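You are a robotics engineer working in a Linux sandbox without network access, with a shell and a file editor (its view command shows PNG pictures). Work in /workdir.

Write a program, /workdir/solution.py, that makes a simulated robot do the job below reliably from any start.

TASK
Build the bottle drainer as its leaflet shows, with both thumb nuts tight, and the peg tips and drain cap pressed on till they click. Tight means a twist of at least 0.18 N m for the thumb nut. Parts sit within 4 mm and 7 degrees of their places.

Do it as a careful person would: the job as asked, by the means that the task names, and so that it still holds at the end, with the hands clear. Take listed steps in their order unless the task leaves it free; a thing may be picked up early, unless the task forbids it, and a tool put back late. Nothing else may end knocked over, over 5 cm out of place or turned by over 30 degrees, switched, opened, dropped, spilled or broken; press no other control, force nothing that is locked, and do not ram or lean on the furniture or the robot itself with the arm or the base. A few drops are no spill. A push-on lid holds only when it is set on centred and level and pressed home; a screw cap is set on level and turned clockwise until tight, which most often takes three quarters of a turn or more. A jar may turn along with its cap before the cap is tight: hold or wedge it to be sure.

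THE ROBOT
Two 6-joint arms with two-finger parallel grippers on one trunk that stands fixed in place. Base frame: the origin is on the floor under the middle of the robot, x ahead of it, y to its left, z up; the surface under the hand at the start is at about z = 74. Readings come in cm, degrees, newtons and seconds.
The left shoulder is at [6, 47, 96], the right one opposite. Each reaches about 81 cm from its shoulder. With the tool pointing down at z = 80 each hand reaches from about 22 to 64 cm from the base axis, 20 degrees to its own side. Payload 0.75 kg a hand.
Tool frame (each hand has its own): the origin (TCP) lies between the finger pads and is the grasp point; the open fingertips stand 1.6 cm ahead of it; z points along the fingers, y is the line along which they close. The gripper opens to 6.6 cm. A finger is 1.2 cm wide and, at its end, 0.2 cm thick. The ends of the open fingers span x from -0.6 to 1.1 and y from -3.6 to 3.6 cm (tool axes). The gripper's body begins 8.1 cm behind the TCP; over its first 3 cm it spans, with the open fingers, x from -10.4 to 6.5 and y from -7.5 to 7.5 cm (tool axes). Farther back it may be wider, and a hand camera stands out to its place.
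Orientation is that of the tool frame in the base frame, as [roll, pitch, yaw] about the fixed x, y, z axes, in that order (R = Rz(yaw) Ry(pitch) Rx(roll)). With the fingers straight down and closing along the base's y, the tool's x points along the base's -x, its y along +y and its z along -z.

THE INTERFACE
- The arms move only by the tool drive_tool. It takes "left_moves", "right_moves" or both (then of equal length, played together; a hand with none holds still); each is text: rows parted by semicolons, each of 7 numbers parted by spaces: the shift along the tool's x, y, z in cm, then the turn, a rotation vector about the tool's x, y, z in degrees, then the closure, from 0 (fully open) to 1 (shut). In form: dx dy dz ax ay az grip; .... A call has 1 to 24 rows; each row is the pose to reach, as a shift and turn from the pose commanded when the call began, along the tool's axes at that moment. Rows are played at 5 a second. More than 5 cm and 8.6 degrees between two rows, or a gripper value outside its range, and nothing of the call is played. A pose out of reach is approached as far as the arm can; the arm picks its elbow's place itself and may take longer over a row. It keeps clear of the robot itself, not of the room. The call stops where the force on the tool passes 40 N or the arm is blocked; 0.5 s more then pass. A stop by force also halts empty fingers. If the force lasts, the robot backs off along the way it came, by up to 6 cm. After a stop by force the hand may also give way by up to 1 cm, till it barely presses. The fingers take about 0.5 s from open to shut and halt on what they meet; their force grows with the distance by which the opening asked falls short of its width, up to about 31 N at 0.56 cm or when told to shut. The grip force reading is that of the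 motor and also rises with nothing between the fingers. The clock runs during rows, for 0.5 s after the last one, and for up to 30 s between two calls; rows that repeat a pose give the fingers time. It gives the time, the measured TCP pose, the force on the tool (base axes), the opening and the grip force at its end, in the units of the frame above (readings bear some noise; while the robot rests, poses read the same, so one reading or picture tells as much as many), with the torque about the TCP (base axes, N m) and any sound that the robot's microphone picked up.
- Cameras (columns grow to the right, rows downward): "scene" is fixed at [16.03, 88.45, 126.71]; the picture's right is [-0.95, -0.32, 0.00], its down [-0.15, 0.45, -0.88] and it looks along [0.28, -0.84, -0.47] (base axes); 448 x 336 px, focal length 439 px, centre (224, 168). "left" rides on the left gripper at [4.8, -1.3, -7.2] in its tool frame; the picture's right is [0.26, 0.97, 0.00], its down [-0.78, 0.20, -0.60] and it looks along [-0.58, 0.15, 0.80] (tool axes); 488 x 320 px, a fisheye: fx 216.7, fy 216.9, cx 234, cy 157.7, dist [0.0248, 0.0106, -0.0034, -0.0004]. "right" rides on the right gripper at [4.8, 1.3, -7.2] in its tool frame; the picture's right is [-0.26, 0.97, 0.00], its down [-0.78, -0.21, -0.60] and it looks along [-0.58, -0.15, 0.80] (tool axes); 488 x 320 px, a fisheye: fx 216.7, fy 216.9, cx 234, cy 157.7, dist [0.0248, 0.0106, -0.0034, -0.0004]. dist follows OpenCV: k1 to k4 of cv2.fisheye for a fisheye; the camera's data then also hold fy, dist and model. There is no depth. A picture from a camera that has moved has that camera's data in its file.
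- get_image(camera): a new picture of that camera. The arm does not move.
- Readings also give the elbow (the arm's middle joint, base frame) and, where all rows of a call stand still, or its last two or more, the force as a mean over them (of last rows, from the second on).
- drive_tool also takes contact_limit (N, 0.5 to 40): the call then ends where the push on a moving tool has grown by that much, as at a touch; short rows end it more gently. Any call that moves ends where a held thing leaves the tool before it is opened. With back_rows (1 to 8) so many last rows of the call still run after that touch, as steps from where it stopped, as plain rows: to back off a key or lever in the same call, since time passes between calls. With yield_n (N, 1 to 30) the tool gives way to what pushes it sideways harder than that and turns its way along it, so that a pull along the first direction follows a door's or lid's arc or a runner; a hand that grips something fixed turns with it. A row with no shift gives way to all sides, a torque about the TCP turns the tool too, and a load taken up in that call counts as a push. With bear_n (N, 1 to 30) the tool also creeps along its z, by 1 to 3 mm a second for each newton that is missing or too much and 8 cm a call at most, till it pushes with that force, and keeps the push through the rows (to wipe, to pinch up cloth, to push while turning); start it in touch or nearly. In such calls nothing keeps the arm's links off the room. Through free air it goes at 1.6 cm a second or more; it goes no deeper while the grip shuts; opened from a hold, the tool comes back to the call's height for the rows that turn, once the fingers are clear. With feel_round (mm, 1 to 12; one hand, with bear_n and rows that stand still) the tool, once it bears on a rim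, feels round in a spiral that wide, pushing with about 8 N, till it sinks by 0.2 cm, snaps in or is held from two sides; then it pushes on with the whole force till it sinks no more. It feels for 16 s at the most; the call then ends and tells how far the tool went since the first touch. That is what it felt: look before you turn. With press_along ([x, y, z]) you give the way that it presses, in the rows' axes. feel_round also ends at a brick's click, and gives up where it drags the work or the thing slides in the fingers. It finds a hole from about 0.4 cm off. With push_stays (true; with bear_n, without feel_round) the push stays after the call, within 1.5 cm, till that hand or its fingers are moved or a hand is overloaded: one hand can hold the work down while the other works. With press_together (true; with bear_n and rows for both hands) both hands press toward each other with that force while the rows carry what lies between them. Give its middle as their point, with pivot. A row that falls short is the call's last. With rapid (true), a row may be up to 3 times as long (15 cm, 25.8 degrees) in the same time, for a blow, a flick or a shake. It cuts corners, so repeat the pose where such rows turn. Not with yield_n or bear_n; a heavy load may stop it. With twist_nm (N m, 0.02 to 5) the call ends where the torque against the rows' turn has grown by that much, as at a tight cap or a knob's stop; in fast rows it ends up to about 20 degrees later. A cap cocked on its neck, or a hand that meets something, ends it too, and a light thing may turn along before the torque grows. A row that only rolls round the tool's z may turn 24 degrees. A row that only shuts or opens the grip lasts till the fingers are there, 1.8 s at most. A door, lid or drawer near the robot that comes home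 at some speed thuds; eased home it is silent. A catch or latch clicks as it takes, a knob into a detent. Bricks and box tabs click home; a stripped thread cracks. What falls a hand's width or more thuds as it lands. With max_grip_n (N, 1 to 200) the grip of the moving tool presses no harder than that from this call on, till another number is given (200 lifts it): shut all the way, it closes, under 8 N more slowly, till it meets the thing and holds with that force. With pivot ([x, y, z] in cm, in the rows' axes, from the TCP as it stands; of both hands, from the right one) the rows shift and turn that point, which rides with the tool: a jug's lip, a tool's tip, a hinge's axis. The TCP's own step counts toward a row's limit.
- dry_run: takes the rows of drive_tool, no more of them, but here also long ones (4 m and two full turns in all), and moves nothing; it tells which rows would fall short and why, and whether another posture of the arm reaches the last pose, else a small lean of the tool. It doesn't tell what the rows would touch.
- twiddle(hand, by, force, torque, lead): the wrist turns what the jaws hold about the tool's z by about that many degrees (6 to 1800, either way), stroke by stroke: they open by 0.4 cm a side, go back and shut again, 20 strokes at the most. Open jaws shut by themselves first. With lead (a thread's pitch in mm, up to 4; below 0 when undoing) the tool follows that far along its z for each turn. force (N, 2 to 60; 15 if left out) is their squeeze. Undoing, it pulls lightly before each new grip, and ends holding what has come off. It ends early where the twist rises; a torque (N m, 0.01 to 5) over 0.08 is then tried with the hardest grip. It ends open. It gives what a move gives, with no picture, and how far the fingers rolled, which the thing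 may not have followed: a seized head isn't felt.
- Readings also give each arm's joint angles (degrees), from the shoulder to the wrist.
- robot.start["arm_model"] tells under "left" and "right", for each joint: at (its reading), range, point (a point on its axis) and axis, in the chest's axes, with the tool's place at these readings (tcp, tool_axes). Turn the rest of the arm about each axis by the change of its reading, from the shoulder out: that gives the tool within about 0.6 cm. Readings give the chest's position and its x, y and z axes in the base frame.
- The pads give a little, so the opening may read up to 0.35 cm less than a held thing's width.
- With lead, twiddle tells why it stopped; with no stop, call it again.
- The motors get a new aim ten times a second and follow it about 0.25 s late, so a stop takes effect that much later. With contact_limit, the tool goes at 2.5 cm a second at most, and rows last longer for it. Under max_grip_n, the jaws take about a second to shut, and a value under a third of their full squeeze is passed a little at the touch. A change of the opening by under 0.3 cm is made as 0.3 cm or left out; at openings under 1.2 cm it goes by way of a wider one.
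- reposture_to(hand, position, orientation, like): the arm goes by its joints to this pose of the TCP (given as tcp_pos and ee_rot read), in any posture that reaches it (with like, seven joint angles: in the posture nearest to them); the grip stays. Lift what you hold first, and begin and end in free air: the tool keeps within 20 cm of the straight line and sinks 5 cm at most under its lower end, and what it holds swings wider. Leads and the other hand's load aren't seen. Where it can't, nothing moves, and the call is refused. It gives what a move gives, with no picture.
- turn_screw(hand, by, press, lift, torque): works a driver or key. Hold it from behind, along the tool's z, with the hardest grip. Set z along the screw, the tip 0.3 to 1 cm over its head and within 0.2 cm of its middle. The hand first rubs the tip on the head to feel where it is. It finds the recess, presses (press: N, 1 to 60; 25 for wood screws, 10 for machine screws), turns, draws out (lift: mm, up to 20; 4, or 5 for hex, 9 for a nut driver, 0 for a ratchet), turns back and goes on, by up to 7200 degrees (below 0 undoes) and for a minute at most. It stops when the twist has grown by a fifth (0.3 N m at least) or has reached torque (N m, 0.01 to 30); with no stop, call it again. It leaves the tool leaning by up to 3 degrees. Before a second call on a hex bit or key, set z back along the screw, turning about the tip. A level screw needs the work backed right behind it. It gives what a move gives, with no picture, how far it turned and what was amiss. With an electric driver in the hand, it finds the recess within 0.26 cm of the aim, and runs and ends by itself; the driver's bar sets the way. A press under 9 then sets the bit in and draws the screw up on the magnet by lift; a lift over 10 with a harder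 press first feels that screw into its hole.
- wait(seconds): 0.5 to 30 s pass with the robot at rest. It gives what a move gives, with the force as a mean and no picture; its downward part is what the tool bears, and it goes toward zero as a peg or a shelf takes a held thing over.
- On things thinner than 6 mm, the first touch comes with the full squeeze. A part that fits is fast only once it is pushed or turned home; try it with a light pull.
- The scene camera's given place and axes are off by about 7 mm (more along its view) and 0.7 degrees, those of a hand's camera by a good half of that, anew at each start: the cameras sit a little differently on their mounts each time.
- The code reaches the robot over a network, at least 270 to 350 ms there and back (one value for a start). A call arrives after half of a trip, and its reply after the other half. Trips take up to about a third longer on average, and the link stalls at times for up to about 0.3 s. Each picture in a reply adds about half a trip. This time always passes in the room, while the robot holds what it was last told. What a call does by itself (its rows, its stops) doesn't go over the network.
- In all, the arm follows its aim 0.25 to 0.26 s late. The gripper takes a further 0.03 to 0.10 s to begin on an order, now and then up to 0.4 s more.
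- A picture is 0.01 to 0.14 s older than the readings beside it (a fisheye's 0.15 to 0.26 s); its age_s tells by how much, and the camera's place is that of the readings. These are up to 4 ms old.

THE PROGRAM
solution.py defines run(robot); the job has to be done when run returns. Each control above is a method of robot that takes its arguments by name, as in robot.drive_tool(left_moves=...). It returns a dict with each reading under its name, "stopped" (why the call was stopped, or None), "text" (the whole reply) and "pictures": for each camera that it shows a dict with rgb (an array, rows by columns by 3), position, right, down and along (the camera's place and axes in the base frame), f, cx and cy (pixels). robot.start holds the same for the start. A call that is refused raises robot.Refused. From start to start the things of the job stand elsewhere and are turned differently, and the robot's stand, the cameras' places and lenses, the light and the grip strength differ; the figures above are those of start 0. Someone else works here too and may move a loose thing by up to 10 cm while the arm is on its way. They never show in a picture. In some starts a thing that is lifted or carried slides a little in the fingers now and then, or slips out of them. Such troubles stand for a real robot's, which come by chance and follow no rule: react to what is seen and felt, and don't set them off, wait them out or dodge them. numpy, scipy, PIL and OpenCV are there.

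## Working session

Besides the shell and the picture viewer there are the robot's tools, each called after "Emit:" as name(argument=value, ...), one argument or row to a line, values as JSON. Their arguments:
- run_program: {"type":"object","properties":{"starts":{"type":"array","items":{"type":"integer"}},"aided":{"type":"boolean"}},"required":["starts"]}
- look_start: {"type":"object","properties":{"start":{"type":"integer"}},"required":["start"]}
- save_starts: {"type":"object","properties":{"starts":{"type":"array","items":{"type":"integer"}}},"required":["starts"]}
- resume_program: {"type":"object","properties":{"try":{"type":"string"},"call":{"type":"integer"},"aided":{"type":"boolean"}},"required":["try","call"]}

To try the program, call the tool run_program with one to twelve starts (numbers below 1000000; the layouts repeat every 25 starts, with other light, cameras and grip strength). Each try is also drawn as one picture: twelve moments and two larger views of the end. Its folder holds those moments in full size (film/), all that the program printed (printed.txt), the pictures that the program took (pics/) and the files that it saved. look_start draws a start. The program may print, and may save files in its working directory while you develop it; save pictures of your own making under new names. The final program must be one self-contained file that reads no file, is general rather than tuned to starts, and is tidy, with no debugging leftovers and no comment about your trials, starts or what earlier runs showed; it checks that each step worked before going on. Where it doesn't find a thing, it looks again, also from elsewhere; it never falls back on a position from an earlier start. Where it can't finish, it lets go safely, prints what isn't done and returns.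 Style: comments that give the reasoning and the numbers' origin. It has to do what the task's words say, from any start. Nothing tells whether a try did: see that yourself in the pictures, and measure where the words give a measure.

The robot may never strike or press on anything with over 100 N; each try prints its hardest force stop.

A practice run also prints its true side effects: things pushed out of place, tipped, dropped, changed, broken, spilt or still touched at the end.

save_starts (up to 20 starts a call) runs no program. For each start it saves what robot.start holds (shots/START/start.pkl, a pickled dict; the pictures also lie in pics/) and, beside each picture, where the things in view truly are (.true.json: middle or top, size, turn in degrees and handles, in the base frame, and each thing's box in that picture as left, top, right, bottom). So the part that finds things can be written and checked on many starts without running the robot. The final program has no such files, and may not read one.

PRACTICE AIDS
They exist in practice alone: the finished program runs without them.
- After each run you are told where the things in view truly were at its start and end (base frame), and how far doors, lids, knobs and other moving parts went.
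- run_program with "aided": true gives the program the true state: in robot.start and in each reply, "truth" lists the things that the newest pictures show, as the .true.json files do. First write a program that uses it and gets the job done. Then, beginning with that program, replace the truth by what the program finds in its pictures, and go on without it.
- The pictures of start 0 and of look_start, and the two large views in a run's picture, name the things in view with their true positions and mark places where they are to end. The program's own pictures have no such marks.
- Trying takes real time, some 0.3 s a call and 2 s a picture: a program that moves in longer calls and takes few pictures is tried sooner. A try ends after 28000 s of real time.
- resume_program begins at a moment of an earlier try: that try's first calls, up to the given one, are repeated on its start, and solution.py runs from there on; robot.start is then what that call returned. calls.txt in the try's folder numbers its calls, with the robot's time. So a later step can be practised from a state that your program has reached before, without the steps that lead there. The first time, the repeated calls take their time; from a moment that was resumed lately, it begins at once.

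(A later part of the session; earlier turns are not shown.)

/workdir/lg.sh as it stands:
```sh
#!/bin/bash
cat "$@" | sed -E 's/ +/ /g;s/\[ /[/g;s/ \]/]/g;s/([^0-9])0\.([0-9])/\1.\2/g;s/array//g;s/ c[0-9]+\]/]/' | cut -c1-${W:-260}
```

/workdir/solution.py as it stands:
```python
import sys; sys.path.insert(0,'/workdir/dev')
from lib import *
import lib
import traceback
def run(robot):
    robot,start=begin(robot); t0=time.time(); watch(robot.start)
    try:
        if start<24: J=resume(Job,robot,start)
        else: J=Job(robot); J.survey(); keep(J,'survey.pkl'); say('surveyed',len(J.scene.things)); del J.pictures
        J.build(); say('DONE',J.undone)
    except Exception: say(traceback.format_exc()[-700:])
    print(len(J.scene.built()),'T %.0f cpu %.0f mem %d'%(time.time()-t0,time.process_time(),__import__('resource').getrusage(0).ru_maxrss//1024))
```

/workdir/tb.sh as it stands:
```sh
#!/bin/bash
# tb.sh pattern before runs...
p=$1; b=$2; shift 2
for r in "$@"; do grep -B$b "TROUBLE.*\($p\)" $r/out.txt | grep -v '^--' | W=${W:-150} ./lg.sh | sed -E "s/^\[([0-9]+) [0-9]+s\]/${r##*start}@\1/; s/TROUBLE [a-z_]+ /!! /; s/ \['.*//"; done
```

Emit:
run_program(
  starts=[47,48,49,50,51,52,53,54,55,56],
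  aided=true,
)

```text
start 47: the program ran to its end; ended at 2751 s after 1156 calls; force stops 0; side effects: none; picture: runs/015_start47/film.png
truly, at the start (base frame, cm): drainer base middle [48.5, 9.5, 76.2], turned -90.0 degrees; saucer hoop middle [53.1, 43.4, 78.9], turned -2.0 degrees; bottle peg middle [46.9, -13.7, 80.8], turned -80.0 degrees; saucer hoop middle [53.0, 39.2, 78.9], turned -2.0 degrees; bottle peg middle [47.9, -19.7, 80.8], turned -80.0 degrees; saucer hoop middle [52.8, 35.0, 78.9], turned -2.0 degrees; bottle peg middle [52.8, -12.7, 80.8], turned -80.0 degrees; saucer hoop middle [52.6, 29.7, 78.9], turned -2.0 degrees; bottle peg middle [53.8, -18.6, 80.8], turned -80.0 degrees; square post middle [58.7, -11.7, 82.9], turned -80.0 degrees; square post middle [59.7, -17.6, 82.9], turned -80.0 degrees; cross bar middle [29.4, 6.9, 74.5], turned -113.0 degrees; cutlery box middle [31.6, 28.4, 77.6], turned -96.0 degrees; cutlery divider middle [30.0, 41.9, 79.0], turned -91.0 degrees; peg tip middle [39.7, 38.2, 75.1], turned 119.0 degrees; peg tip middle [41.9, 32.5, 75.1], turned 52.0 degrees
truly, at the end (base frame, cm): drainer base middle [48.5, 9.5, 76.2], turned -90.0 degrees; saucer hoop middle [46.0, 12.5, 79.5], turned 0.0 degrees; bottle peg middle [49.0, 8.3, 81.4], turned -12.0 degrees; saucer hoop middle [46.0, 15.9, 79.5], turned 0.0 degrees; bottle peg middle [42.5, 8.3, 81.4], turned 0.0 degrees; saucer hoop middle [46.0, 19.3, 79.5], turned 0.0 degrees; bottle peg middle [42.5, 3.3, 81.4], turned -60.0 degrees; saucer hoop middle [46.0, 22.8, 79.5], turned 0.0 degrees; bottle peg middle [49.0, 3.3, 81.4], turned -102.0 degrees; square post middle [55.9, 21.5, 83.5], turned 87.0 degrees; square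 post middle [55.9, -2.5, 83.5], turned -92.0 degrees; cross bar middle [55.9, 9.5, 90.5], turned -90.0 degrees; cutlery box middle [48.1, -2.8, 78.6], turned 90.0 degrees; cutlery divider middle [48.0, -2.9, 79.9], turned 90.0 degrees; peg tip middle [42.5, 3.3, 87.9], turned -32.0 degrees; peg tip middle [49.0, 8.3, 87.9], turned -141.0 degrees
Trying again: the drain cap has shifted too far in the fingers
Trying again: the peg tip has shifted too far in the fingers
Trying again: the peg tip has shifted too far in the fingers
Trying again: the peg tip has shifted too far in the fingers
21 T 5210 cpu 94 mem 1754

start 48: the program ran to its end; ended at 2792 s after 1125 calls; force stops 0; side effects: none; picture: runs/015_start48/film.png
truly, at the start (base frame, cm): drainer base middle [53.5, -5.5, 76.2], turned -90.0 degrees; saucer hoop middle [53.8, 28.5, 78.9], turned -3.0 degrees; bottle peg middle [48.5, -28.4, 80.8], turned -92.0 degrees; saucer hoop middle [53.6, 24.3, 78.9], turned -3.0 degrees; bottle peg middle [48.3, -34.4, 80.8], turned -92.0 degrees; saucer hoop middle [53.4, 20.1, 78.9], turned -3.0 degrees; bottle peg middle [54.5, -28.5, 80.8], turned -92.0 degrees; saucer hoop middle [53.1, 14.9, 78.9], turned -3.0 degrees; bottle peg middle [54.3, -34.5, 80.8], turned -92.0 degrees; square post middle [60.5, -28.7, 82.9], turned -92.0 degrees; square post middle [60.3, -34.7, 82.9], turned -92.0 degrees; cross bar middle [34.4, -3.2, 74.5], turned -98.0 degrees; cutlery box middle [33.2, 23.8, 77.6], turned 23.0 degrees; cutlery divider middle [41.8, 21.3, 79.0], turned -80.0 degrees; peg tip middle [66.4, 11.3, 75.1], turned 89.0 degrees; peg tip middle [40.6, 14.2, 75.1], turned 162.0 degrees
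truly, at the end (base frame, cm): drainer base middle [50.7, -6.1, 76.2], turned -89.0 degrees; saucer hoop middle [48.0, 0.2, 79.5], turned 1.0 degrees; bottle peg middle [51.2, -7.3, 81.4], turned -44.0 degrees; saucer hoop middle [47.9, 3.6, 79.5], turned 1.0 degrees; bottle peg middle [51.3, -12.3, 81.4], turned -45.0 degrees; saucer hoop middle [47.9, 7.0, 79.5], turned 1.0 degrees; bottle peg middle [44.8, -12.4, 81.4], turned -31.0 degrees; saucer hoop middle [48.1, -3.0, 79.5], turned 1.0 degrees; bottle peg middle [44.7, -7.5, 81.4], turned -134.0 degrees; square post middle [57.8, 6.0, 83.5], turned 89.0 degrees; square post middle [58.3, -18.0, 83.5], turned -93.0 degrees; cross bar middle [58.1, -6.0, 90.5], turned -89.0 degrees; cutlery box middle [50.5, -18.3, 78.6], turned -89.0 degrees; cutlery divider middle [50.5, -18.3, 79.9], turned 91.0 degrees; peg tip middle [44.7, -7.5, 87.9], turned 91.0 degrees; peg tip middle [51.2, -7.3, 87.9], turned 104.0 degrees
21 T 5130 cpu 88 mem 1364

start 49: the program did not end by itself; ended at 417 s after 158 calls; force stops 0; side effects: none; picture: runs/015_start49/film.png
truly, at the start (base frame, cm): drainer base middle [50.7, 13.1, 76.2], turned -88.0 degrees; saucer hoop middle [58.3, 48.0, 78.9], turned -12.0 degrees; bottle peg middle [39.4, -9.8, 80.8], turned -104.0 degrees; saucer hoop middle [57.4, 43.9, 78.9], turned -12.0 degrees; bottle peg middle [38.0, -15.6, 80.8], turned -104.0 degrees; saucer hoop middle [56.5, 39.8, 78.9], turned -12.0 degrees; bottle peg middle [45.2, -11.2, 80.8], turned -104.0 degrees; saucer hoop middle [55.3, 34.6, 78.9], turned -12.0 degrees; bottle peg middle [43.8, -17.1, 80.8], turned -104.0 degrees; square post middle [51.0, -12.6, 82.9], turned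 -104.0 degrees; square post middle [49.6, -18.5, 82.9], turned -104.0 degrees; cross bar middle [25.1, 22.1, 74.5], turned 92.0 degrees; cutlery box middle [39.1, 34.6, 77.6], turned -77.0 degrees; cutlery divider middle [36.9, 49.0, 79.0], turned -85.0 degrees; peg tip middle [38.8, 42.0, 75.1], turned -65.0 degrees; peg tip middle [27.5, 40.8, 75.1], turned -36.0 degrees
truly, at the end (base frame, cm): drainer base middle [39.9, 11.6, 76.2], turned -88.0 degrees; saucer hoop middle [58.3, 48.0, 78.9], turned -12.0 degrees; bottle peg middle [39.4, -9.8, 80.8], turned -104.0 degrees; saucer hoop middle [57.4, 43.9, 78.9], turned -12.0 degrees; bottle peg middle [38.0, -15.6, 80.8], turned -104.0 degrees; saucer hoop middle [56.5, 39.8, 78.9], turned -12.0 degrees; bottle peg middle [45.2, -11.2, 80.8], turned -104.0 degrees; saucer hoop middle [55.3, 34.6, 78.9], turned -12.0 degrees; bottle peg middle [43.8, -17.1, 80.8], turned -104.0 degrees; square post middle [51.0, -12.6, 82.9], turned -104.0 degrees; square post middle [49.6, -18.5, 82.9], turned -104.0 degrees; cross bar middle [25.1, 22.1, 74.5], turned 92.0 degrees; cutlery box middle [39.1, 34.6, 77.6], turned -77.0 degrees; cutlery divider middle [36.9, 49.0, 79.0], turned -85.0 degrees; peg tip middle [27.5, 40.8, 75.1], turned -36.0 degrees; peg tip middle [25.9, -5.6, 75.1], turned -123.0 degrees

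start 50: the program ran to its end; ended at 2086 s after 988 calls; force stops 0; side effects: none; picture: runs/015_start50/film.png
truly, at the start (base frame, cm): drainer base middle [49.4, 7.3, 76.2], turned 95.0 degrees; saucer hoop middle [56.4, 44.9, 78.9], turned 0.0 degrees; bottle peg middle [46.4, -16.2, 80.8], turned -90.0 degrees; saucer hoop middle [56.4, 40.7, 78.9], turned 0.0 degrees; bottle peg middle [46.3, -22.2, 80.8], turned -90.0 degrees; saucer hoop middle [56.4, 36.5, 78.9], turned 0.0 degrees; bottle peg middle [52.4, -16.2, 80.8], turned -90.0 degrees; saucer hoop middle [56.5, 31.2, 78.9], turned 0.0 degrees; bottle peg middle [52.3, -22.2, 80.8], turned -90.0 degrees; square post middle [58.4, -16.3, 82.9], turned -90.0 degrees; square post middle [58.3, -22.3, 82.9], turned -90.0 degrees; cross bar middle [26.3, -0.7, 74.5], turned 105.0 degrees; cutlery box middle [35.3, 33.7, 77.6], turned 103.0 degrees; cutlery divider middle [34.7, 43.2, 79.0], turned -104.0 degrees; peg tip middle [31.9, 26.1, 75.1], turned 131.0 degrees; peg tip middle [35.4, 13.7, 75.1], turned 157.0 degrees
truly, at the end (base frame, cm): drainer base middle [43.6, 6.3, 76.2], turned 94.0 degrees; saucer hoop middle [46.5, -0.6, 79.5], turned 4.0 degrees; bottle peg middle [49.5, 7.8, 81.4], turned -119.0 degrees; saucer hoop middle [46.3, 3.0, 79.5], turned 4.0 degrees; bottle peg middle [49.1, 12.9, 81.4], turned -28.0 degrees; saucer hoop middle [46.7, -3.6, 79.5], turned -176.0 degrees; bottle peg middle [42.7, 12.4, 81.4], turned 1.0 degrees; saucer hoop middle [46.9, -6.8, 79.5], turned 4.0 degrees; bottle peg middle [43.0, 7.4, 81.4], turned 3.0 degrees; square post middle [37.0, -6.3, 83.5], turned 3.0 degrees; square post middle [35.4, 17.8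, 83.5], turned 2.0 degrees; cross bar middle [36.2, 5.8, 90.5], turned 94.0 degrees; cutlery box middle [43.4, 18.4, 78.6], turned -86.0 degrees; cutlery divider middle [43.4, 18.5, 79.9], turned 94.0 degrees; peg tip middle [49.5, 7.8, 87.9], turned -135.0 degrees; peg tip middle [43.0, 7.4, 87.9], turned 71.0 degrees
Trying again: the drain cap was not gripped
21 T 4066 cpu 79 mem 221

start 51: the program ran to its end; ended at 2725 s after 1124 calls; force stops 0; side effects: none; picture: runs/015_start51/film.png
truly, at the start (base frame, cm): drainer base middle [56.9, 7.3, 76.2], turned -88.0 degrees; saucer hoop middle [61.4, 40.9, 78.9], turned -1.0 degrees; bottle peg middle [50.8, -14.4, 80.8], turned -85.0 degrees; saucer hoop middle [61.3, 36.7, 78.9], turned -1.0 degrees; bottle peg middle [51.3, -20.3, 80.8], turned -85.0 degrees; saucer hoop middle [61.2, 32.5, 78.9], turned -1.0 degrees; bottle peg middle [56.8, -13.9, 80.8], turned -85.0 degrees; saucer hoop middle [61.1, 27.2, 78.9], turned -1.0 degrees; bottle peg middle [57.3, -19.8, 80.8], turned -85.0 degrees; square post middle [62.8, -13.3, 82.9], turned -85.0 degrees; square post middle [63.3, -19.3, 82.9], turned -85.0 degrees; cross bar middle [33.7, 14.5, 74.5], turned -97.0 degrees; cutlery box middle [31.8, 35.7, 77.6], turned -57.0 degrees; cutlery divider middle [42.5, 30.1, 79.0], turned -114.0 degrees; peg tip middle [34.2, -4.6, 75.1], turned 95.0 degrees; peg tip middle [49.2, 28.6, 75.1], turned -131.0 degrees
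truly, at the end (base frame, cm): drainer base middle [49.4, 6.9, 76.2], turned -91.0 degrees; saucer hoop middle [46.9, 10.1, 79.5], turned -1.0 degrees; bottle peg middle [49.9, 0.7, 81.4], turned -38.0 degrees; saucer hoop middle [47.0, 13.3, 79.5], turned -1.0 degrees; bottle peg middle [49.9, 5.7, 81.4], turned -122.0 degrees; saucer hoop middle [47.0, 17.2, 79.5], turned -1.0 degrees; bottle peg middle [43.3, 0.7, 81.4], turned -50.0 degrees; saucer hoop middle [47.1, 20.3, 79.5], turned -1.0 degrees; bottle peg middle [43.4, 5.8, 81.4], turned -91.0 degrees; square post middle [56.9, 18.8, 83.5], turned 86.0 degrees; square post middle [56.7, -5.2, 83.5], turned -95.0 degrees; cross bar middle [56.8, 6.8, 90.5], turned -91.0 degrees; cutlery box middle [48.8, -5.3, 78.6], turned 90.0 degrees; cutlery divider middle [48.8, -5.2, 79.9], turned -90.0 degrees; peg tip middle [49.9, 0.7, 87.9], turned 102.0 degrees; peg tip middle [49.9, 5.7, 87.9], turned -12.0 degrees
Trying again: the peg tip has shifted too far in the fingers
21 T 4913 cpu 87 mem 1380

start 52: the program ran to its end; ended at 2894 s after 1198 calls; force stops 0; side effects: none; picture: runs/015_start52/film.png
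truly, at the start (base frame, cm): drainer base middle [58.6, 7.7, 76.2], turned -90.0 degrees; saucer hoop middle [63.6, 42.4, 78.9], turned 24.0 degrees; bottle peg middle [47.9, -14.0, 80.8], turned -88.0 degrees; saucer hoop middle [65.3, 38.6, 78.9], turned 24.0 degrees; bottle peg middle [48.1, -20.0, 80.8], turned -88.0 degrees; saucer hoop middle [67.0, 34.8, 78.9], turned 24.0 degrees; bottle peg middle [53.9, -13.8, 80.8], turned -88.0 degrees; saucer hoop middle [69.2, 30.0, 78.9], turned 24.0 degrees; bottle peg middle [54.1, -19.8, 80.8], turned -88.0 degrees; square post middle [59.9, -13.6, 82.9], turned -88.0 degrees; square post middle [60.1, -19.6, 82.9], turned -88.0 degrees; cross bar middle [37.3, 13.1, 74.5], turned -90.0 degrees; cutlery box middle [47.1, 32.8, 77.6], turned 175.0 degrees; cutlery divider middle [48.6, 42.1, 79.0], turned -112.0 degrees; peg tip middle [44.0, 19.1, 75.1], turned 126.0 degrees; peg tip middle [43.8, 5.0, 75.1], turned -43.0 degrees
truly, at the end (base frame, cm): drainer base middle [52.0, 7.7, 76.2], turned -92.0 degrees; saucer hoop middle [49.7, 11.4, 79.5], turned -2.0 degrees; bottle peg middle [52.4, 6.4, 81.4], turned -34.0 degrees; saucer hoop middle [49.8, 14.8, 79.5], turned -2.0 degrees; bottle peg middle [52.2, 1.4, 81.4], turned -15.0 degrees; saucer hoop middle [49.9, 18.0, 79.5], turned -2.0 degrees; bottle peg middle [45.7, 1.7, 81.4], turned -62.0 degrees; saucer hoop middle [50.0, 21.2, 79.5], turned -3.0 degrees; bottle peg middle [45.9, 6.8, 81.4], turned -107.0 degrees; square post middle [59.9, 19.4, 83.5], turned 85.0 degrees; square post middle [58.9, -4.7, 83.5], turned -95.0 degrees; cross bar middle [59.3, 7.3, 90.5], turned -92.0 degrees; cutlery box middle [50.9, -4.4, 78.6], turned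 88.0 degrees; cutlery divider middle [51.0, -4.5, 79.9], turned -93.0 degrees; peg tip middle [52.4, 6.4, 87.9], turned -178.0 degrees; peg tip middle [45.9, 6.7, 87.9], turned 166.0 degrees
Trying again: the drain cap has shifted too far in the fingers
21 T 5154 cpu 97 mem 1488

start 53: the program ran to its end; ended at 2270 s after 965 calls; force stops 0; side effects: none; picture: runs/015_start53/film.png
truly, at the start (base frame, cm): drainer base middle [63.2, -6.3, 76.2], turned -85.0 degrees; saucer hoop middle [61.8, 28.3, 78.9], turned 19.0 degrees; bottle peg middle [47.7, -31.6, 80.8], turned -78.0 degrees; saucer hoop middle [63.1, 24.3, 78.9], turned 19.0 degrees; bottle peg middle [49.0, -37.5, 80.8], turned -78.0 degrees; saucer hoop middle [64.5, 20.3, 78.9], turned 19.0 degrees; bottle peg middle [53.6, -30.3, 80.8], turned -78.0 degrees; saucer hoop middle [66.3, 15.3, 78.9], turned 19.0 degrees; bottle peg middle [54.9, -36.2, 80.8], turned -78.0 degrees; square post middle [59.5, -29.0, 82.9], turned -78.0 degrees; square post middle [60.7, -34.9, 82.9], turned -78.0 degrees; cross bar middle [37.0, 2.1, 74.5], turned -84.0 degrees; cutlery box middle [46.8, 17.3, 77.6], turned 36.0 degrees; cutlery divider middle [44.1, 26.7, 79.0], turned -89.0 degrees; peg tip middle [38.1, 19.0, 75.1], turned -118.0 degrees; peg tip middle [37.2, -22.8, 75.1], turned 60.0 degrees
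truly, at the end (base frame, cm): drainer base middle [52.3, -8.6, 76.2], turned -92.0 degrees; saucer hoop middle [61.8, 28.3, 78.9], turned 19.0 degrees; bottle peg middle [47.6, -31.6, 80.8], turned -78.0 degrees; saucer hoop middle [63.1, 24.3, 78.9], turned 19.0 degrees; bottle peg middle [48.9, -37.5, 80.8], turned -78.0 degrees; saucer hoop middle [64.5, 20.3, 78.9], turned 19.0 degrees; bottle peg middle [53.5, -30.3, 80.8], turned -78.0 degrees; saucer hoop middle [66.3, 15.3, 78.9], turned 19.0 degrees; bottle peg middle [54.8, -36.2, 80.8], turned -78.0 degrees; square post middle [48.4, 0.1, 76.1], turned -96.0 degrees; square post middle [60.1, 3.2, 83.5], turned 85.0 degrees; cross bar middle [37.0, 2.1, 74.5], turned -84.0 degrees; cutlery box middle [52.3, 17.2, 77.6], turned 37.0 degrees; cutlery divider middle [44.1, 26.7, 79.0], turned -89.0 degrees; peg tip middle [38.1, 19.0, 75.1], turned -118.0 degrees; peg tip middle [37.2, -22.8, 75.1], turned 60.0 degrees
Trying again: the square post does not sit in its place
Trying again: no square post was found
Trying again: no square post was found
Trying again: no square post was found
Trying again: no square post was found
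Giving up: no square post was found
Trying again: the cutlery box is not where it was
4 T 3731 cpu 68 mem 1136

start 54: the program ran to its end; ended at 2950 s after 1146 calls; force stops 0; side effects: none; picture: runs/015_start54/film.png
truly, at the start (base frame, cm): drainer base middle [58.6, 5.8, 76.2], turned -91.0 degrees; saucer hoop middle [60.7, 39.4, 78.9], turned 5.0 degrees; bottle peg middle [51.7, -17.4, 80.8], turned -94.0 degrees; saucer hoop middle [61.1, 35.2, 78.9], turned 5.0 degrees; bottle peg middle [51.4, -23.4, 80.8], turned -94.0 degrees; saucer hoop middle [61.4, 31.0, 78.9], turned 5.0 degrees; bottle peg middle [57.7, -17.8, 80.8], turned -94.0 degrees; saucer hoop middle [61.9, 25.8, 78.9], turned 5.0 degrees; bottle peg middle [57.3, -23.7, 80.8], turned -94.0 degrees; square post middle [63.7, -18.1, 82.9], turned -94.0 degrees; square post middle [63.3, -24.1, 82.9], turned -94.0 degrees; cross bar middle [35.0, 0.4, 74.5], turned -93.0 degrees; cutlery box middle [42.2, 28.2, 77.6], turned -88.0 degrees; cutlery divider middle [49.4, 36.4, 79.0], turned -72.0 degrees; peg tip middle [34.2, 29.4, 75.1], turned -90.0 degrees; peg tip middle [51.2, 29.1, 75.1], turned -34.0 degrees
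truly, at the end (base frame, cm): drainer base middle [50.1, 4.2, 76.2], turned -90.0 degrees; saucer hoop middle [47.6, 7.7, 79.5], turned 0.0 degrees; bottle peg middle [50.6, 3.0, 81.4], turned -33.0 degrees; saucer hoop middle [47.6, 10.7, 79.5], turned 0.0 degrees; bottle peg middle [50.6, -1.9, 81.4], turned -32.0 degrees; saucer hoop middle [47.6, 14.5, 79.5], turned 0.0 degrees; bottle peg middle [44.1, -2.0, 81.4], turned -75.0 degrees; saucer hoop middle [47.6, 17.7, 79.5], turned -1.0 degrees; bottle peg middle [44.1, 3.0, 81.4], turned -89.0 degrees; square post middle [57.5, -7.7, 83.5], turned -93.0 degrees; square post middle [57.5, 16.2, 83.5], turned 87.0 degrees; cross bar middle [57.5, 4.2, 90.5], turned -90.0 degrees; cutlery box middle [49.6, -7.9, 78.6], turned 91.0 degrees; cutlery divider middle [49.6, -7.9, 79.9], turned 91.0 degrees; peg tip middle [50.6, 3.0, 87.9], turned 150.0 degrees; peg tip middle [44.1, 3.0, 87.9], turned -33.0 degrees
Trying again: the peg tip is not where it was
21 T 5109 cpu 84 mem 1405

start 55: the program ran to its end; ended at 3027 s after 1259 calls; force stops 1, the hardest at 40 N; side effects: drainer tip2 is still touched; picture: runs/015_start55/film.png
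truly, at the start (base frame, cm): drainer base middle [58.4, 5.4, 76.2], turned -95.0 degrees; saucer hoop middle [55.7, 39.9, 78.9], turned -4.0 degrees; bottle peg middle [54.2, -18.1, 80.8], turned -114.0 degrees; saucer hoop middle [55.5, 35.7, 78.9], turned -4.0 degrees; bottle peg middle [51.7, -23.6, 80.8], turned -114.0 degrees; saucer hoop middle [55.2, 31.5, 78.9], turned -4.0 degrees; bottle peg middle [59.7, -20.6, 80.8], turned -114.0 degrees; saucer hoop middle [54.8, 26.2, 78.9], turned -4.0 degrees; bottle peg middle [57.2, -26.0, 80.8], turned -114.0 degrees; square post middle [65.1, -23.0, 82.9], turned -114.0 degrees; square post middle [62.7, -28.5, 82.9], turned -114.0 degrees; cross bar middle [32.5, 4.5, 74.5], turned -90.0 degrees; cutlery box middle [33.1, 36.7, 77.6], turned 53.0 degrees; cutlery divider middle [43.7, 30.7, 79.0], turned -105.0 degrees; peg tip middle [43.8, 16.9, 75.1], turned 4.0 degrees; peg tip middle [40.3, 20.7, 75.1], turned 162.0 degrees
truly, at the end (base frame, cm): drainer base middle [47.7, 4.9, 76.2], turned -87.0 degrees; saucer hoop middle [45.1, 7.7, 79.5], turned 3.0 degrees; bottle peg middle [41.8, 3.4, 81.4], turned -57.0 degrees; saucer hoop middle [45.0, 11.1, 79.5], turned 3.0 degrees; bottle peg middle [39.5, 12.2, 76.3], turned 109.0 degrees; saucer hoop middle [44.7, 14.5, 79.5], turned 3.0 degrees; bottle peg middle [42.0, -1.6, 81.4], turned -56.0 degrees; saucer hoop middle [44.6, 18.5, 79.5], turned 3.0 degrees; bottle peg middle [48.5, -1.4, 81.4], turned -144.0 degrees; square post middle [55.7, -6.8, 83.5], turned -91.0 degrees; square post middle [54.6, 17.2, 83.5], turned 89.0 degrees; cross bar middle [55.2, 5.2, 90.5], turned -87.0 degrees; cutlery box middle [47.9, -7.3, 78.6], turned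 93.0 degrees; cutlery divider middle [47.8, -7.2, 79.9], turned 93.0 degrees; peg tip middle [33.2, 9.8, 77.0], turned 110.0 degrees; peg tip middle [38.4, 23.8, 75.1], turned -33.0 degrees
Trying again: the drain cap has shifted too far in the fingers
Trying again: the peg tip has shifted too far in the fingers
Trying again: the left arm was stopped: stopped in row 3 (left hand): the force on the tool passed its limit at 40 N (the readings are from after the stop); the commanded pose is now the measured one
Trying again: the peg tip was not gripped
Trying again: the peg tip has shifted too far in the fingers
Giving up: the peg tip did not click
Trying again: the peg tip has shifted too far in the fingers
18 T 5160 cpu 109 mem 1837

start 56: the program ran to its end; ended at 2480 s after 1079 calls; force stops 0; side effects: none; picture: runs/015_start56/film.png
truly, at the start (base frame, cm): drainer base middle [49.3, 13.8, 76.2], turned -89.0 degrees; saucer hoop middle [57.9, 49.6, 78.9], turned 3.0 degrees; bottle peg middle [44.2, -10.4, 80.8], turned -88.0 degrees; saucer hoop middle [58.1, 45.4, 78.9], turned 3.0 degrees; bottle peg middle [44.4, -16.4, 80.8], turned -88.0 degrees; saucer hoop middle [58.4, 41.2, 78.9], turned 3.0 degrees; bottle peg middle [50.2, -10.1, 80.8], turned -88.0 degrees; saucer hoop middle [58.6, 35.9, 78.9], turned 3.0 degrees; bottle peg middle [50.4, -16.1, 80.8], turned -88.0 degrees; square post middle [56.2, -9.9, 82.9], turned -88.0 degrees; square post middle [56.4, -15.9, 82.9], turned -88.0 degrees; cross bar middle [25.3, 9.5, 74.5], turned -87.0 degrees; cutlery box middle [38.3, 37.3, 77.6], turned -71.0 degrees; cutlery divider middle [39.0, 47.4, 79.0], turned -107.0 degrees; peg tip middle [27.4, 47.5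, 75.1], turned -139.0 degrees; peg tip middle [29.0, 38.5, 75.1], turned 0.0 degrees
truly, at the end (base frame, cm): drainer base middle [39.9, 12.2, 76.2], turned -81.0 degrees; saucer hoop middle [36.4, 18.3, 79.5], turned 9.0 degrees; bottle peg middle [40.6, 11.1, 81.4], turned -6.0 degrees; saucer hoop middle [35.9, 22.0, 79.5], turned 9.0 degrees; bottle peg middle [41.4, 6.1, 81.4], turned -22.0 degrees; saucer hoop middle [35.5, 24.9, 79.5], turned 9.0 degrees; bottle peg middle [34.9, 5.2, 81.4], turned -38.0 degrees; saucer hoop middle [37.0, 14.8, 79.5], turned 9.0 degrees; bottle peg middle [34.2, 10.1, 81.4], turned -97.0 degrees; square post middle [45.4, 25.2, 83.5], turned 97.0 degrees; square post middle [49.1, 1.4, 83.5], turned -83.0 degrees; cross bar middle [47.2, 13.3, 90.5], turned 99.0 degrees; cutlery box middle [41.2, 0.0, 78.6], turned -81.0 degrees; cutlery divider middle [41.3, -0.1, 79.9], turned -81.0 degrees; peg tip middle [40.6, 11.0, 87.9], turned -10.0 degrees; peg tip middle [35.0, 5.1, 87.9], turned -170.0 degrees
Trying again: the thumb nut was not gripped
21 T 4339 cpu 95 mem 2123
```

View /workdir/runs/015_start48/film.png

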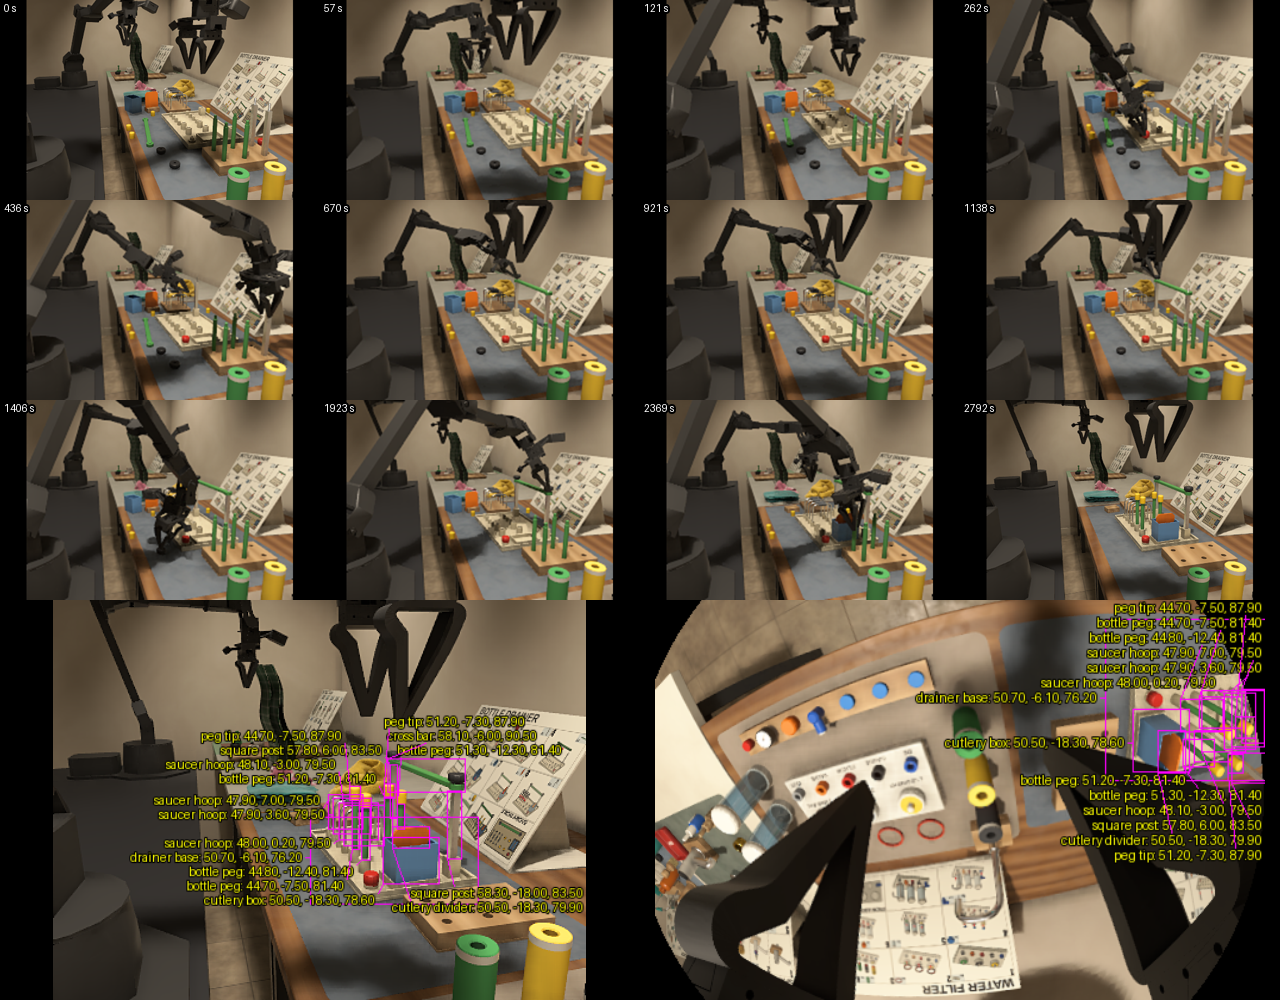

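```bash
cd /workdir; cp -r src o3; grep -h DONE runs/015_*/out.txt | cut -c1-200; W=150 ./tb.sh "post does not sit" 16 runs/015_start53; echo; sed -n '/===== peg tip/,$p' runs/015_start55/out.txt | grep -v " held \|press" | W=150 ./lg.sh | head -50
```

```text
[1156 2751s c94] DONE []
[1125 2791s c88] DONE []
[988 2086s c79] DONE []
[1124 2725s c87] DONE []
[1198 2894s c97] DONE []
    J.build(); say('DONE',J.undone)
[1146 2950s c84] DONE []
    J.build(); say('DONE',J.undone)
[1079 2480s c95] DONE []
53@144 !
53@144 press 12 [-.09 -.04 -.12]
53@147 ===== square post R45+L55 6.00
53@150 #7 take square post base [59] share .67 off [-.03 -.06 -0. -.5 -.5 -1.36]
53@153 gripped 1.09 [.18 -.02 .06]
53@158 #8 take square post base [62] share .90 off [-.41 -.06 .02 -.2 1.62 1.77]
53@161 gripped 1.09 [.05 .03 -.09]
53@167 held [.66 .58 .6 .51 .72 .57]
53@169 held [.81 .84 .79 .8 .18 .82]
53@169 #9 sight square post base [79] 1 share .81 unsure .174 off [-.27 -.02 -.34 -.2 4.15 -1.49]
53@172 #10 sight square post base [79, 59] 2 share .80 unsure .099 off [-.26 .07 -.43 -.13 4.16 -1.58]
53@175 in [.13 -.34 2.7] entry 3.40 [-.11 .26 -.33] [.01 -.02 .47]
53@177 press 7 [-.05 .16 2.24]
53@181 press 14 [.09 -.15 3.1]
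53@186 #11 done square post base [-100, 63] share .24 [0. .03 -.77] true None
53@191 #12 done square post base [67, -100] share .18 [0. -.09 .2] true None
53@191 !! the square post does not sit in its place

[1040 2459s] ===== peg tip R20 1.28
[1042 2465s] #102 take peg tip base [-100] share .67 off [-0. -.04 -0. 0. -0. -0.]
[1045 2470s] gripped 1.67 [-0. .01 -.02]
[1051 2487s] #103 sight peg tip base [73, -100] .79:.07 .65:.06 2 share .55 unsure .054 off [.08 .03 -.13 -.07 .14 0.]
[1054 2494s] in [.14 .16 .36] entry 1.10 [-.03 .01 .12] [.03 .17 .49]
[1056 2497s] ! ['heard: snap']
[1059 2502s] ===== peg tip L15 1.20
[1062 2511s] #104 take peg tip base [-100] share .64 off [.27 .25 -0. -0. -0. -0.]
[1065 2517s] gripped 1.73 [-0. .05 -.01]
[1073 2541s] #105 sight peg tip base [66, 66] .71:.09 .72:.06 2 share .62 unsure .057 off [-.14 -0. -.25 .12 -9.57 .04]
[1074 2545s] TROUBLE fit the peg tip has shifted too far in the fingers ['fit', 'insert', 'enter']
[1086 2579s] looked again [48.2 3.5 86.8] []
[1086 2579s] ===== peg tip L15+L20 2.67
[1088 2587s] TRUTH peg tip [33.7 9.3 75.4] tilt 10 yaw 64.00 hand 1
[1092 2593s] #106 take peg tip base [54] share .63 off [-.29 -.23 -0. 0. -0. 0.]
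[1095 2600s] gripped 1.67 [.04 .04 -.1]
[1102 2617s] #107 sight peg tip base [72, 54] .72:.10 .72:.02 2 share .63 unsure .057 off [-.14 .01 -.26 .02 -11.19 .01]
[1105 2626s] in [.07 -.27 .19] entry 1.10 [-.09 -.09 .5] [.03 .05 -.12]
[1109 2632s] ! ['heard: snap', 'stopped in row 3 (left hand): the force on the tool passed its limit at 40 N (the readings are from after the stop) (r
[1135 2702s] looked again [33.73 9.43 74.] []
[1135 2702s] ===== peg tip L15 1.72
[1137 2708s] #108 take peg tip base [50] share .43 off [.55 .06 0. 0. 0. -0.]
[1140 2714s] TROUBLE fit the peg tip was not gripped ['fit', 'fetch', 'take', 'grip']
[1160 2767s] looked again [33.74 9.77 74.] []
[1160 2767s] ===== peg tip L15 1.71
[1162 2772s] #109 take peg tip base [73] share .62 off [-.11 -.09 -0. -0. -0. 0.]
[1165 2778s] gripped 1.70 [.01 -.04 .02]
[1171 2794s] #110 sight peg tip base [71, 74] .06:.03 .09:.01 2 share .72 unsure .052 off [-.26 .04 -.17 .17 -13.79 .07]
[1172 2797s] TROUBLE fit the peg tip has shifted too far in the fingers ['fit', 'insert', 'enter']
[1195 2860s] looked again [38.73 23.43 74.] []
[1195 2860s] ===== peg tip R40 2.60
[1197 2866s] #111 take peg tip base [55] share .61 off [.06 .05 -0. 0. 0. 0.]
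[1200 2872s] gripped 1.70 [.01 -0. -.04]
[1206 2886s] #112 sight peg tip base [65] .15:.06 1 share .68 unsure .225 off [-.35 .12 .23 .09 1.25 .05]
[1209 2894s] #113 sight peg tip base [65, -100] .15:.06 .09:.12 1 share .68 unsure .225 off [-.35 .12 .23 .09 1.25 .05]
[1212 2905s] #114 sight peg tip base [65, -100, -100] .15:.06 .09:.12 .10:.02 1 share .68 unsure .225 off [-.35 .12 .23 .09 1.25 .05]
[1215 2912s] in [-.05 .05 -.01] entry 1.10 [.04 -.07 .47] [-0. .01 .3]
[1223 2928s] TROUBLE fit the peg tip did not click ['fit', 'insert', 'click_on']
[1247 2998s] looked again [38.58 -16.59 74.] []
[1247 2998s] ===== peg tip R10 1.07
[1249 3003s] #115 take peg tip base [-100] share .78 off [-.11 .02 -0. 0. -0. 0.]
[1252 3009s] gripped 1.73 [-0. -.14 -.13]
[1258 3024s] #116 sight peg tip base [67, 64] .80:.06 .77:.05 2 share .58 unsure .066 off [-.1 -.01 -.12 -.11 -11.87 -.04]
[1259 3027s] TROUBLE fit the peg tip has shifted too far in the fingers ['fit', 'insert', 'enter']
[1259 3027s] g tip has shifted too far in the fingers

During handling of the above exception, another exception occurred:

Traceback (most recent call last):
 File "solution.py", line 10, in run
```

```bash
cd /workdir; ls; wc -l src/*.py; cat build.py
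```

```text
build.py
dev
ed.py
lg.sh
mont.py
o0
o1
o2
o3
pics
runs
sb.py
sh.py
shots
sm.py
solution.py
src
st.py
start0
t1.py
t10.py
t11.py
t12.py
t13.py
t14.py
t15.py
t16.py
t17.py
t18.py
t19.py
t2.py
t20.py
t21.py
t22.py
t23.py
t24.py
t25.py
t26.py
t3.py
t4.py
t5.py
t6.py
t7.py
t8.py
t9.py
tb.sh
th.py
ti.py
tn.py
tt.py
tt2.py
v
    94 src/a_geom.py
   246 src/b_arm.py
   221 src/c_base.py
   110 src/d_shapes.py
    38 src/e_parts.py
   163 src/f_see.py
   193 src/g_scene.py
   225 src/h_rig.py
   214 src/i_plan.py
   149 src/j_hands.py
   243 src/k_fit.py
   145 src/l_job.py
  2041 total
import glob,sys
src='\n\n'.join(open(f).read() for f in sorted(glob.glob('/workdir/src/*.py')))
open('/workdir/dev/lib.py','w').write("import os\nos.environ['OPENBLAS_NUM_THREADS']='1'\n"+src+'\n\n'+open('/workdir/dev/dbg.py').read())
if len(sys.argv)>1:
    open('/workdir/solution.py','w').write(src if sys.argv[1]=='final' else "import sys; sys.path.insert(0,'/workdir/dev')\nfrom lib import *\nimport lib\n"+open('/workdir/dev/'+sys.argv[1]+'.py').read())
```

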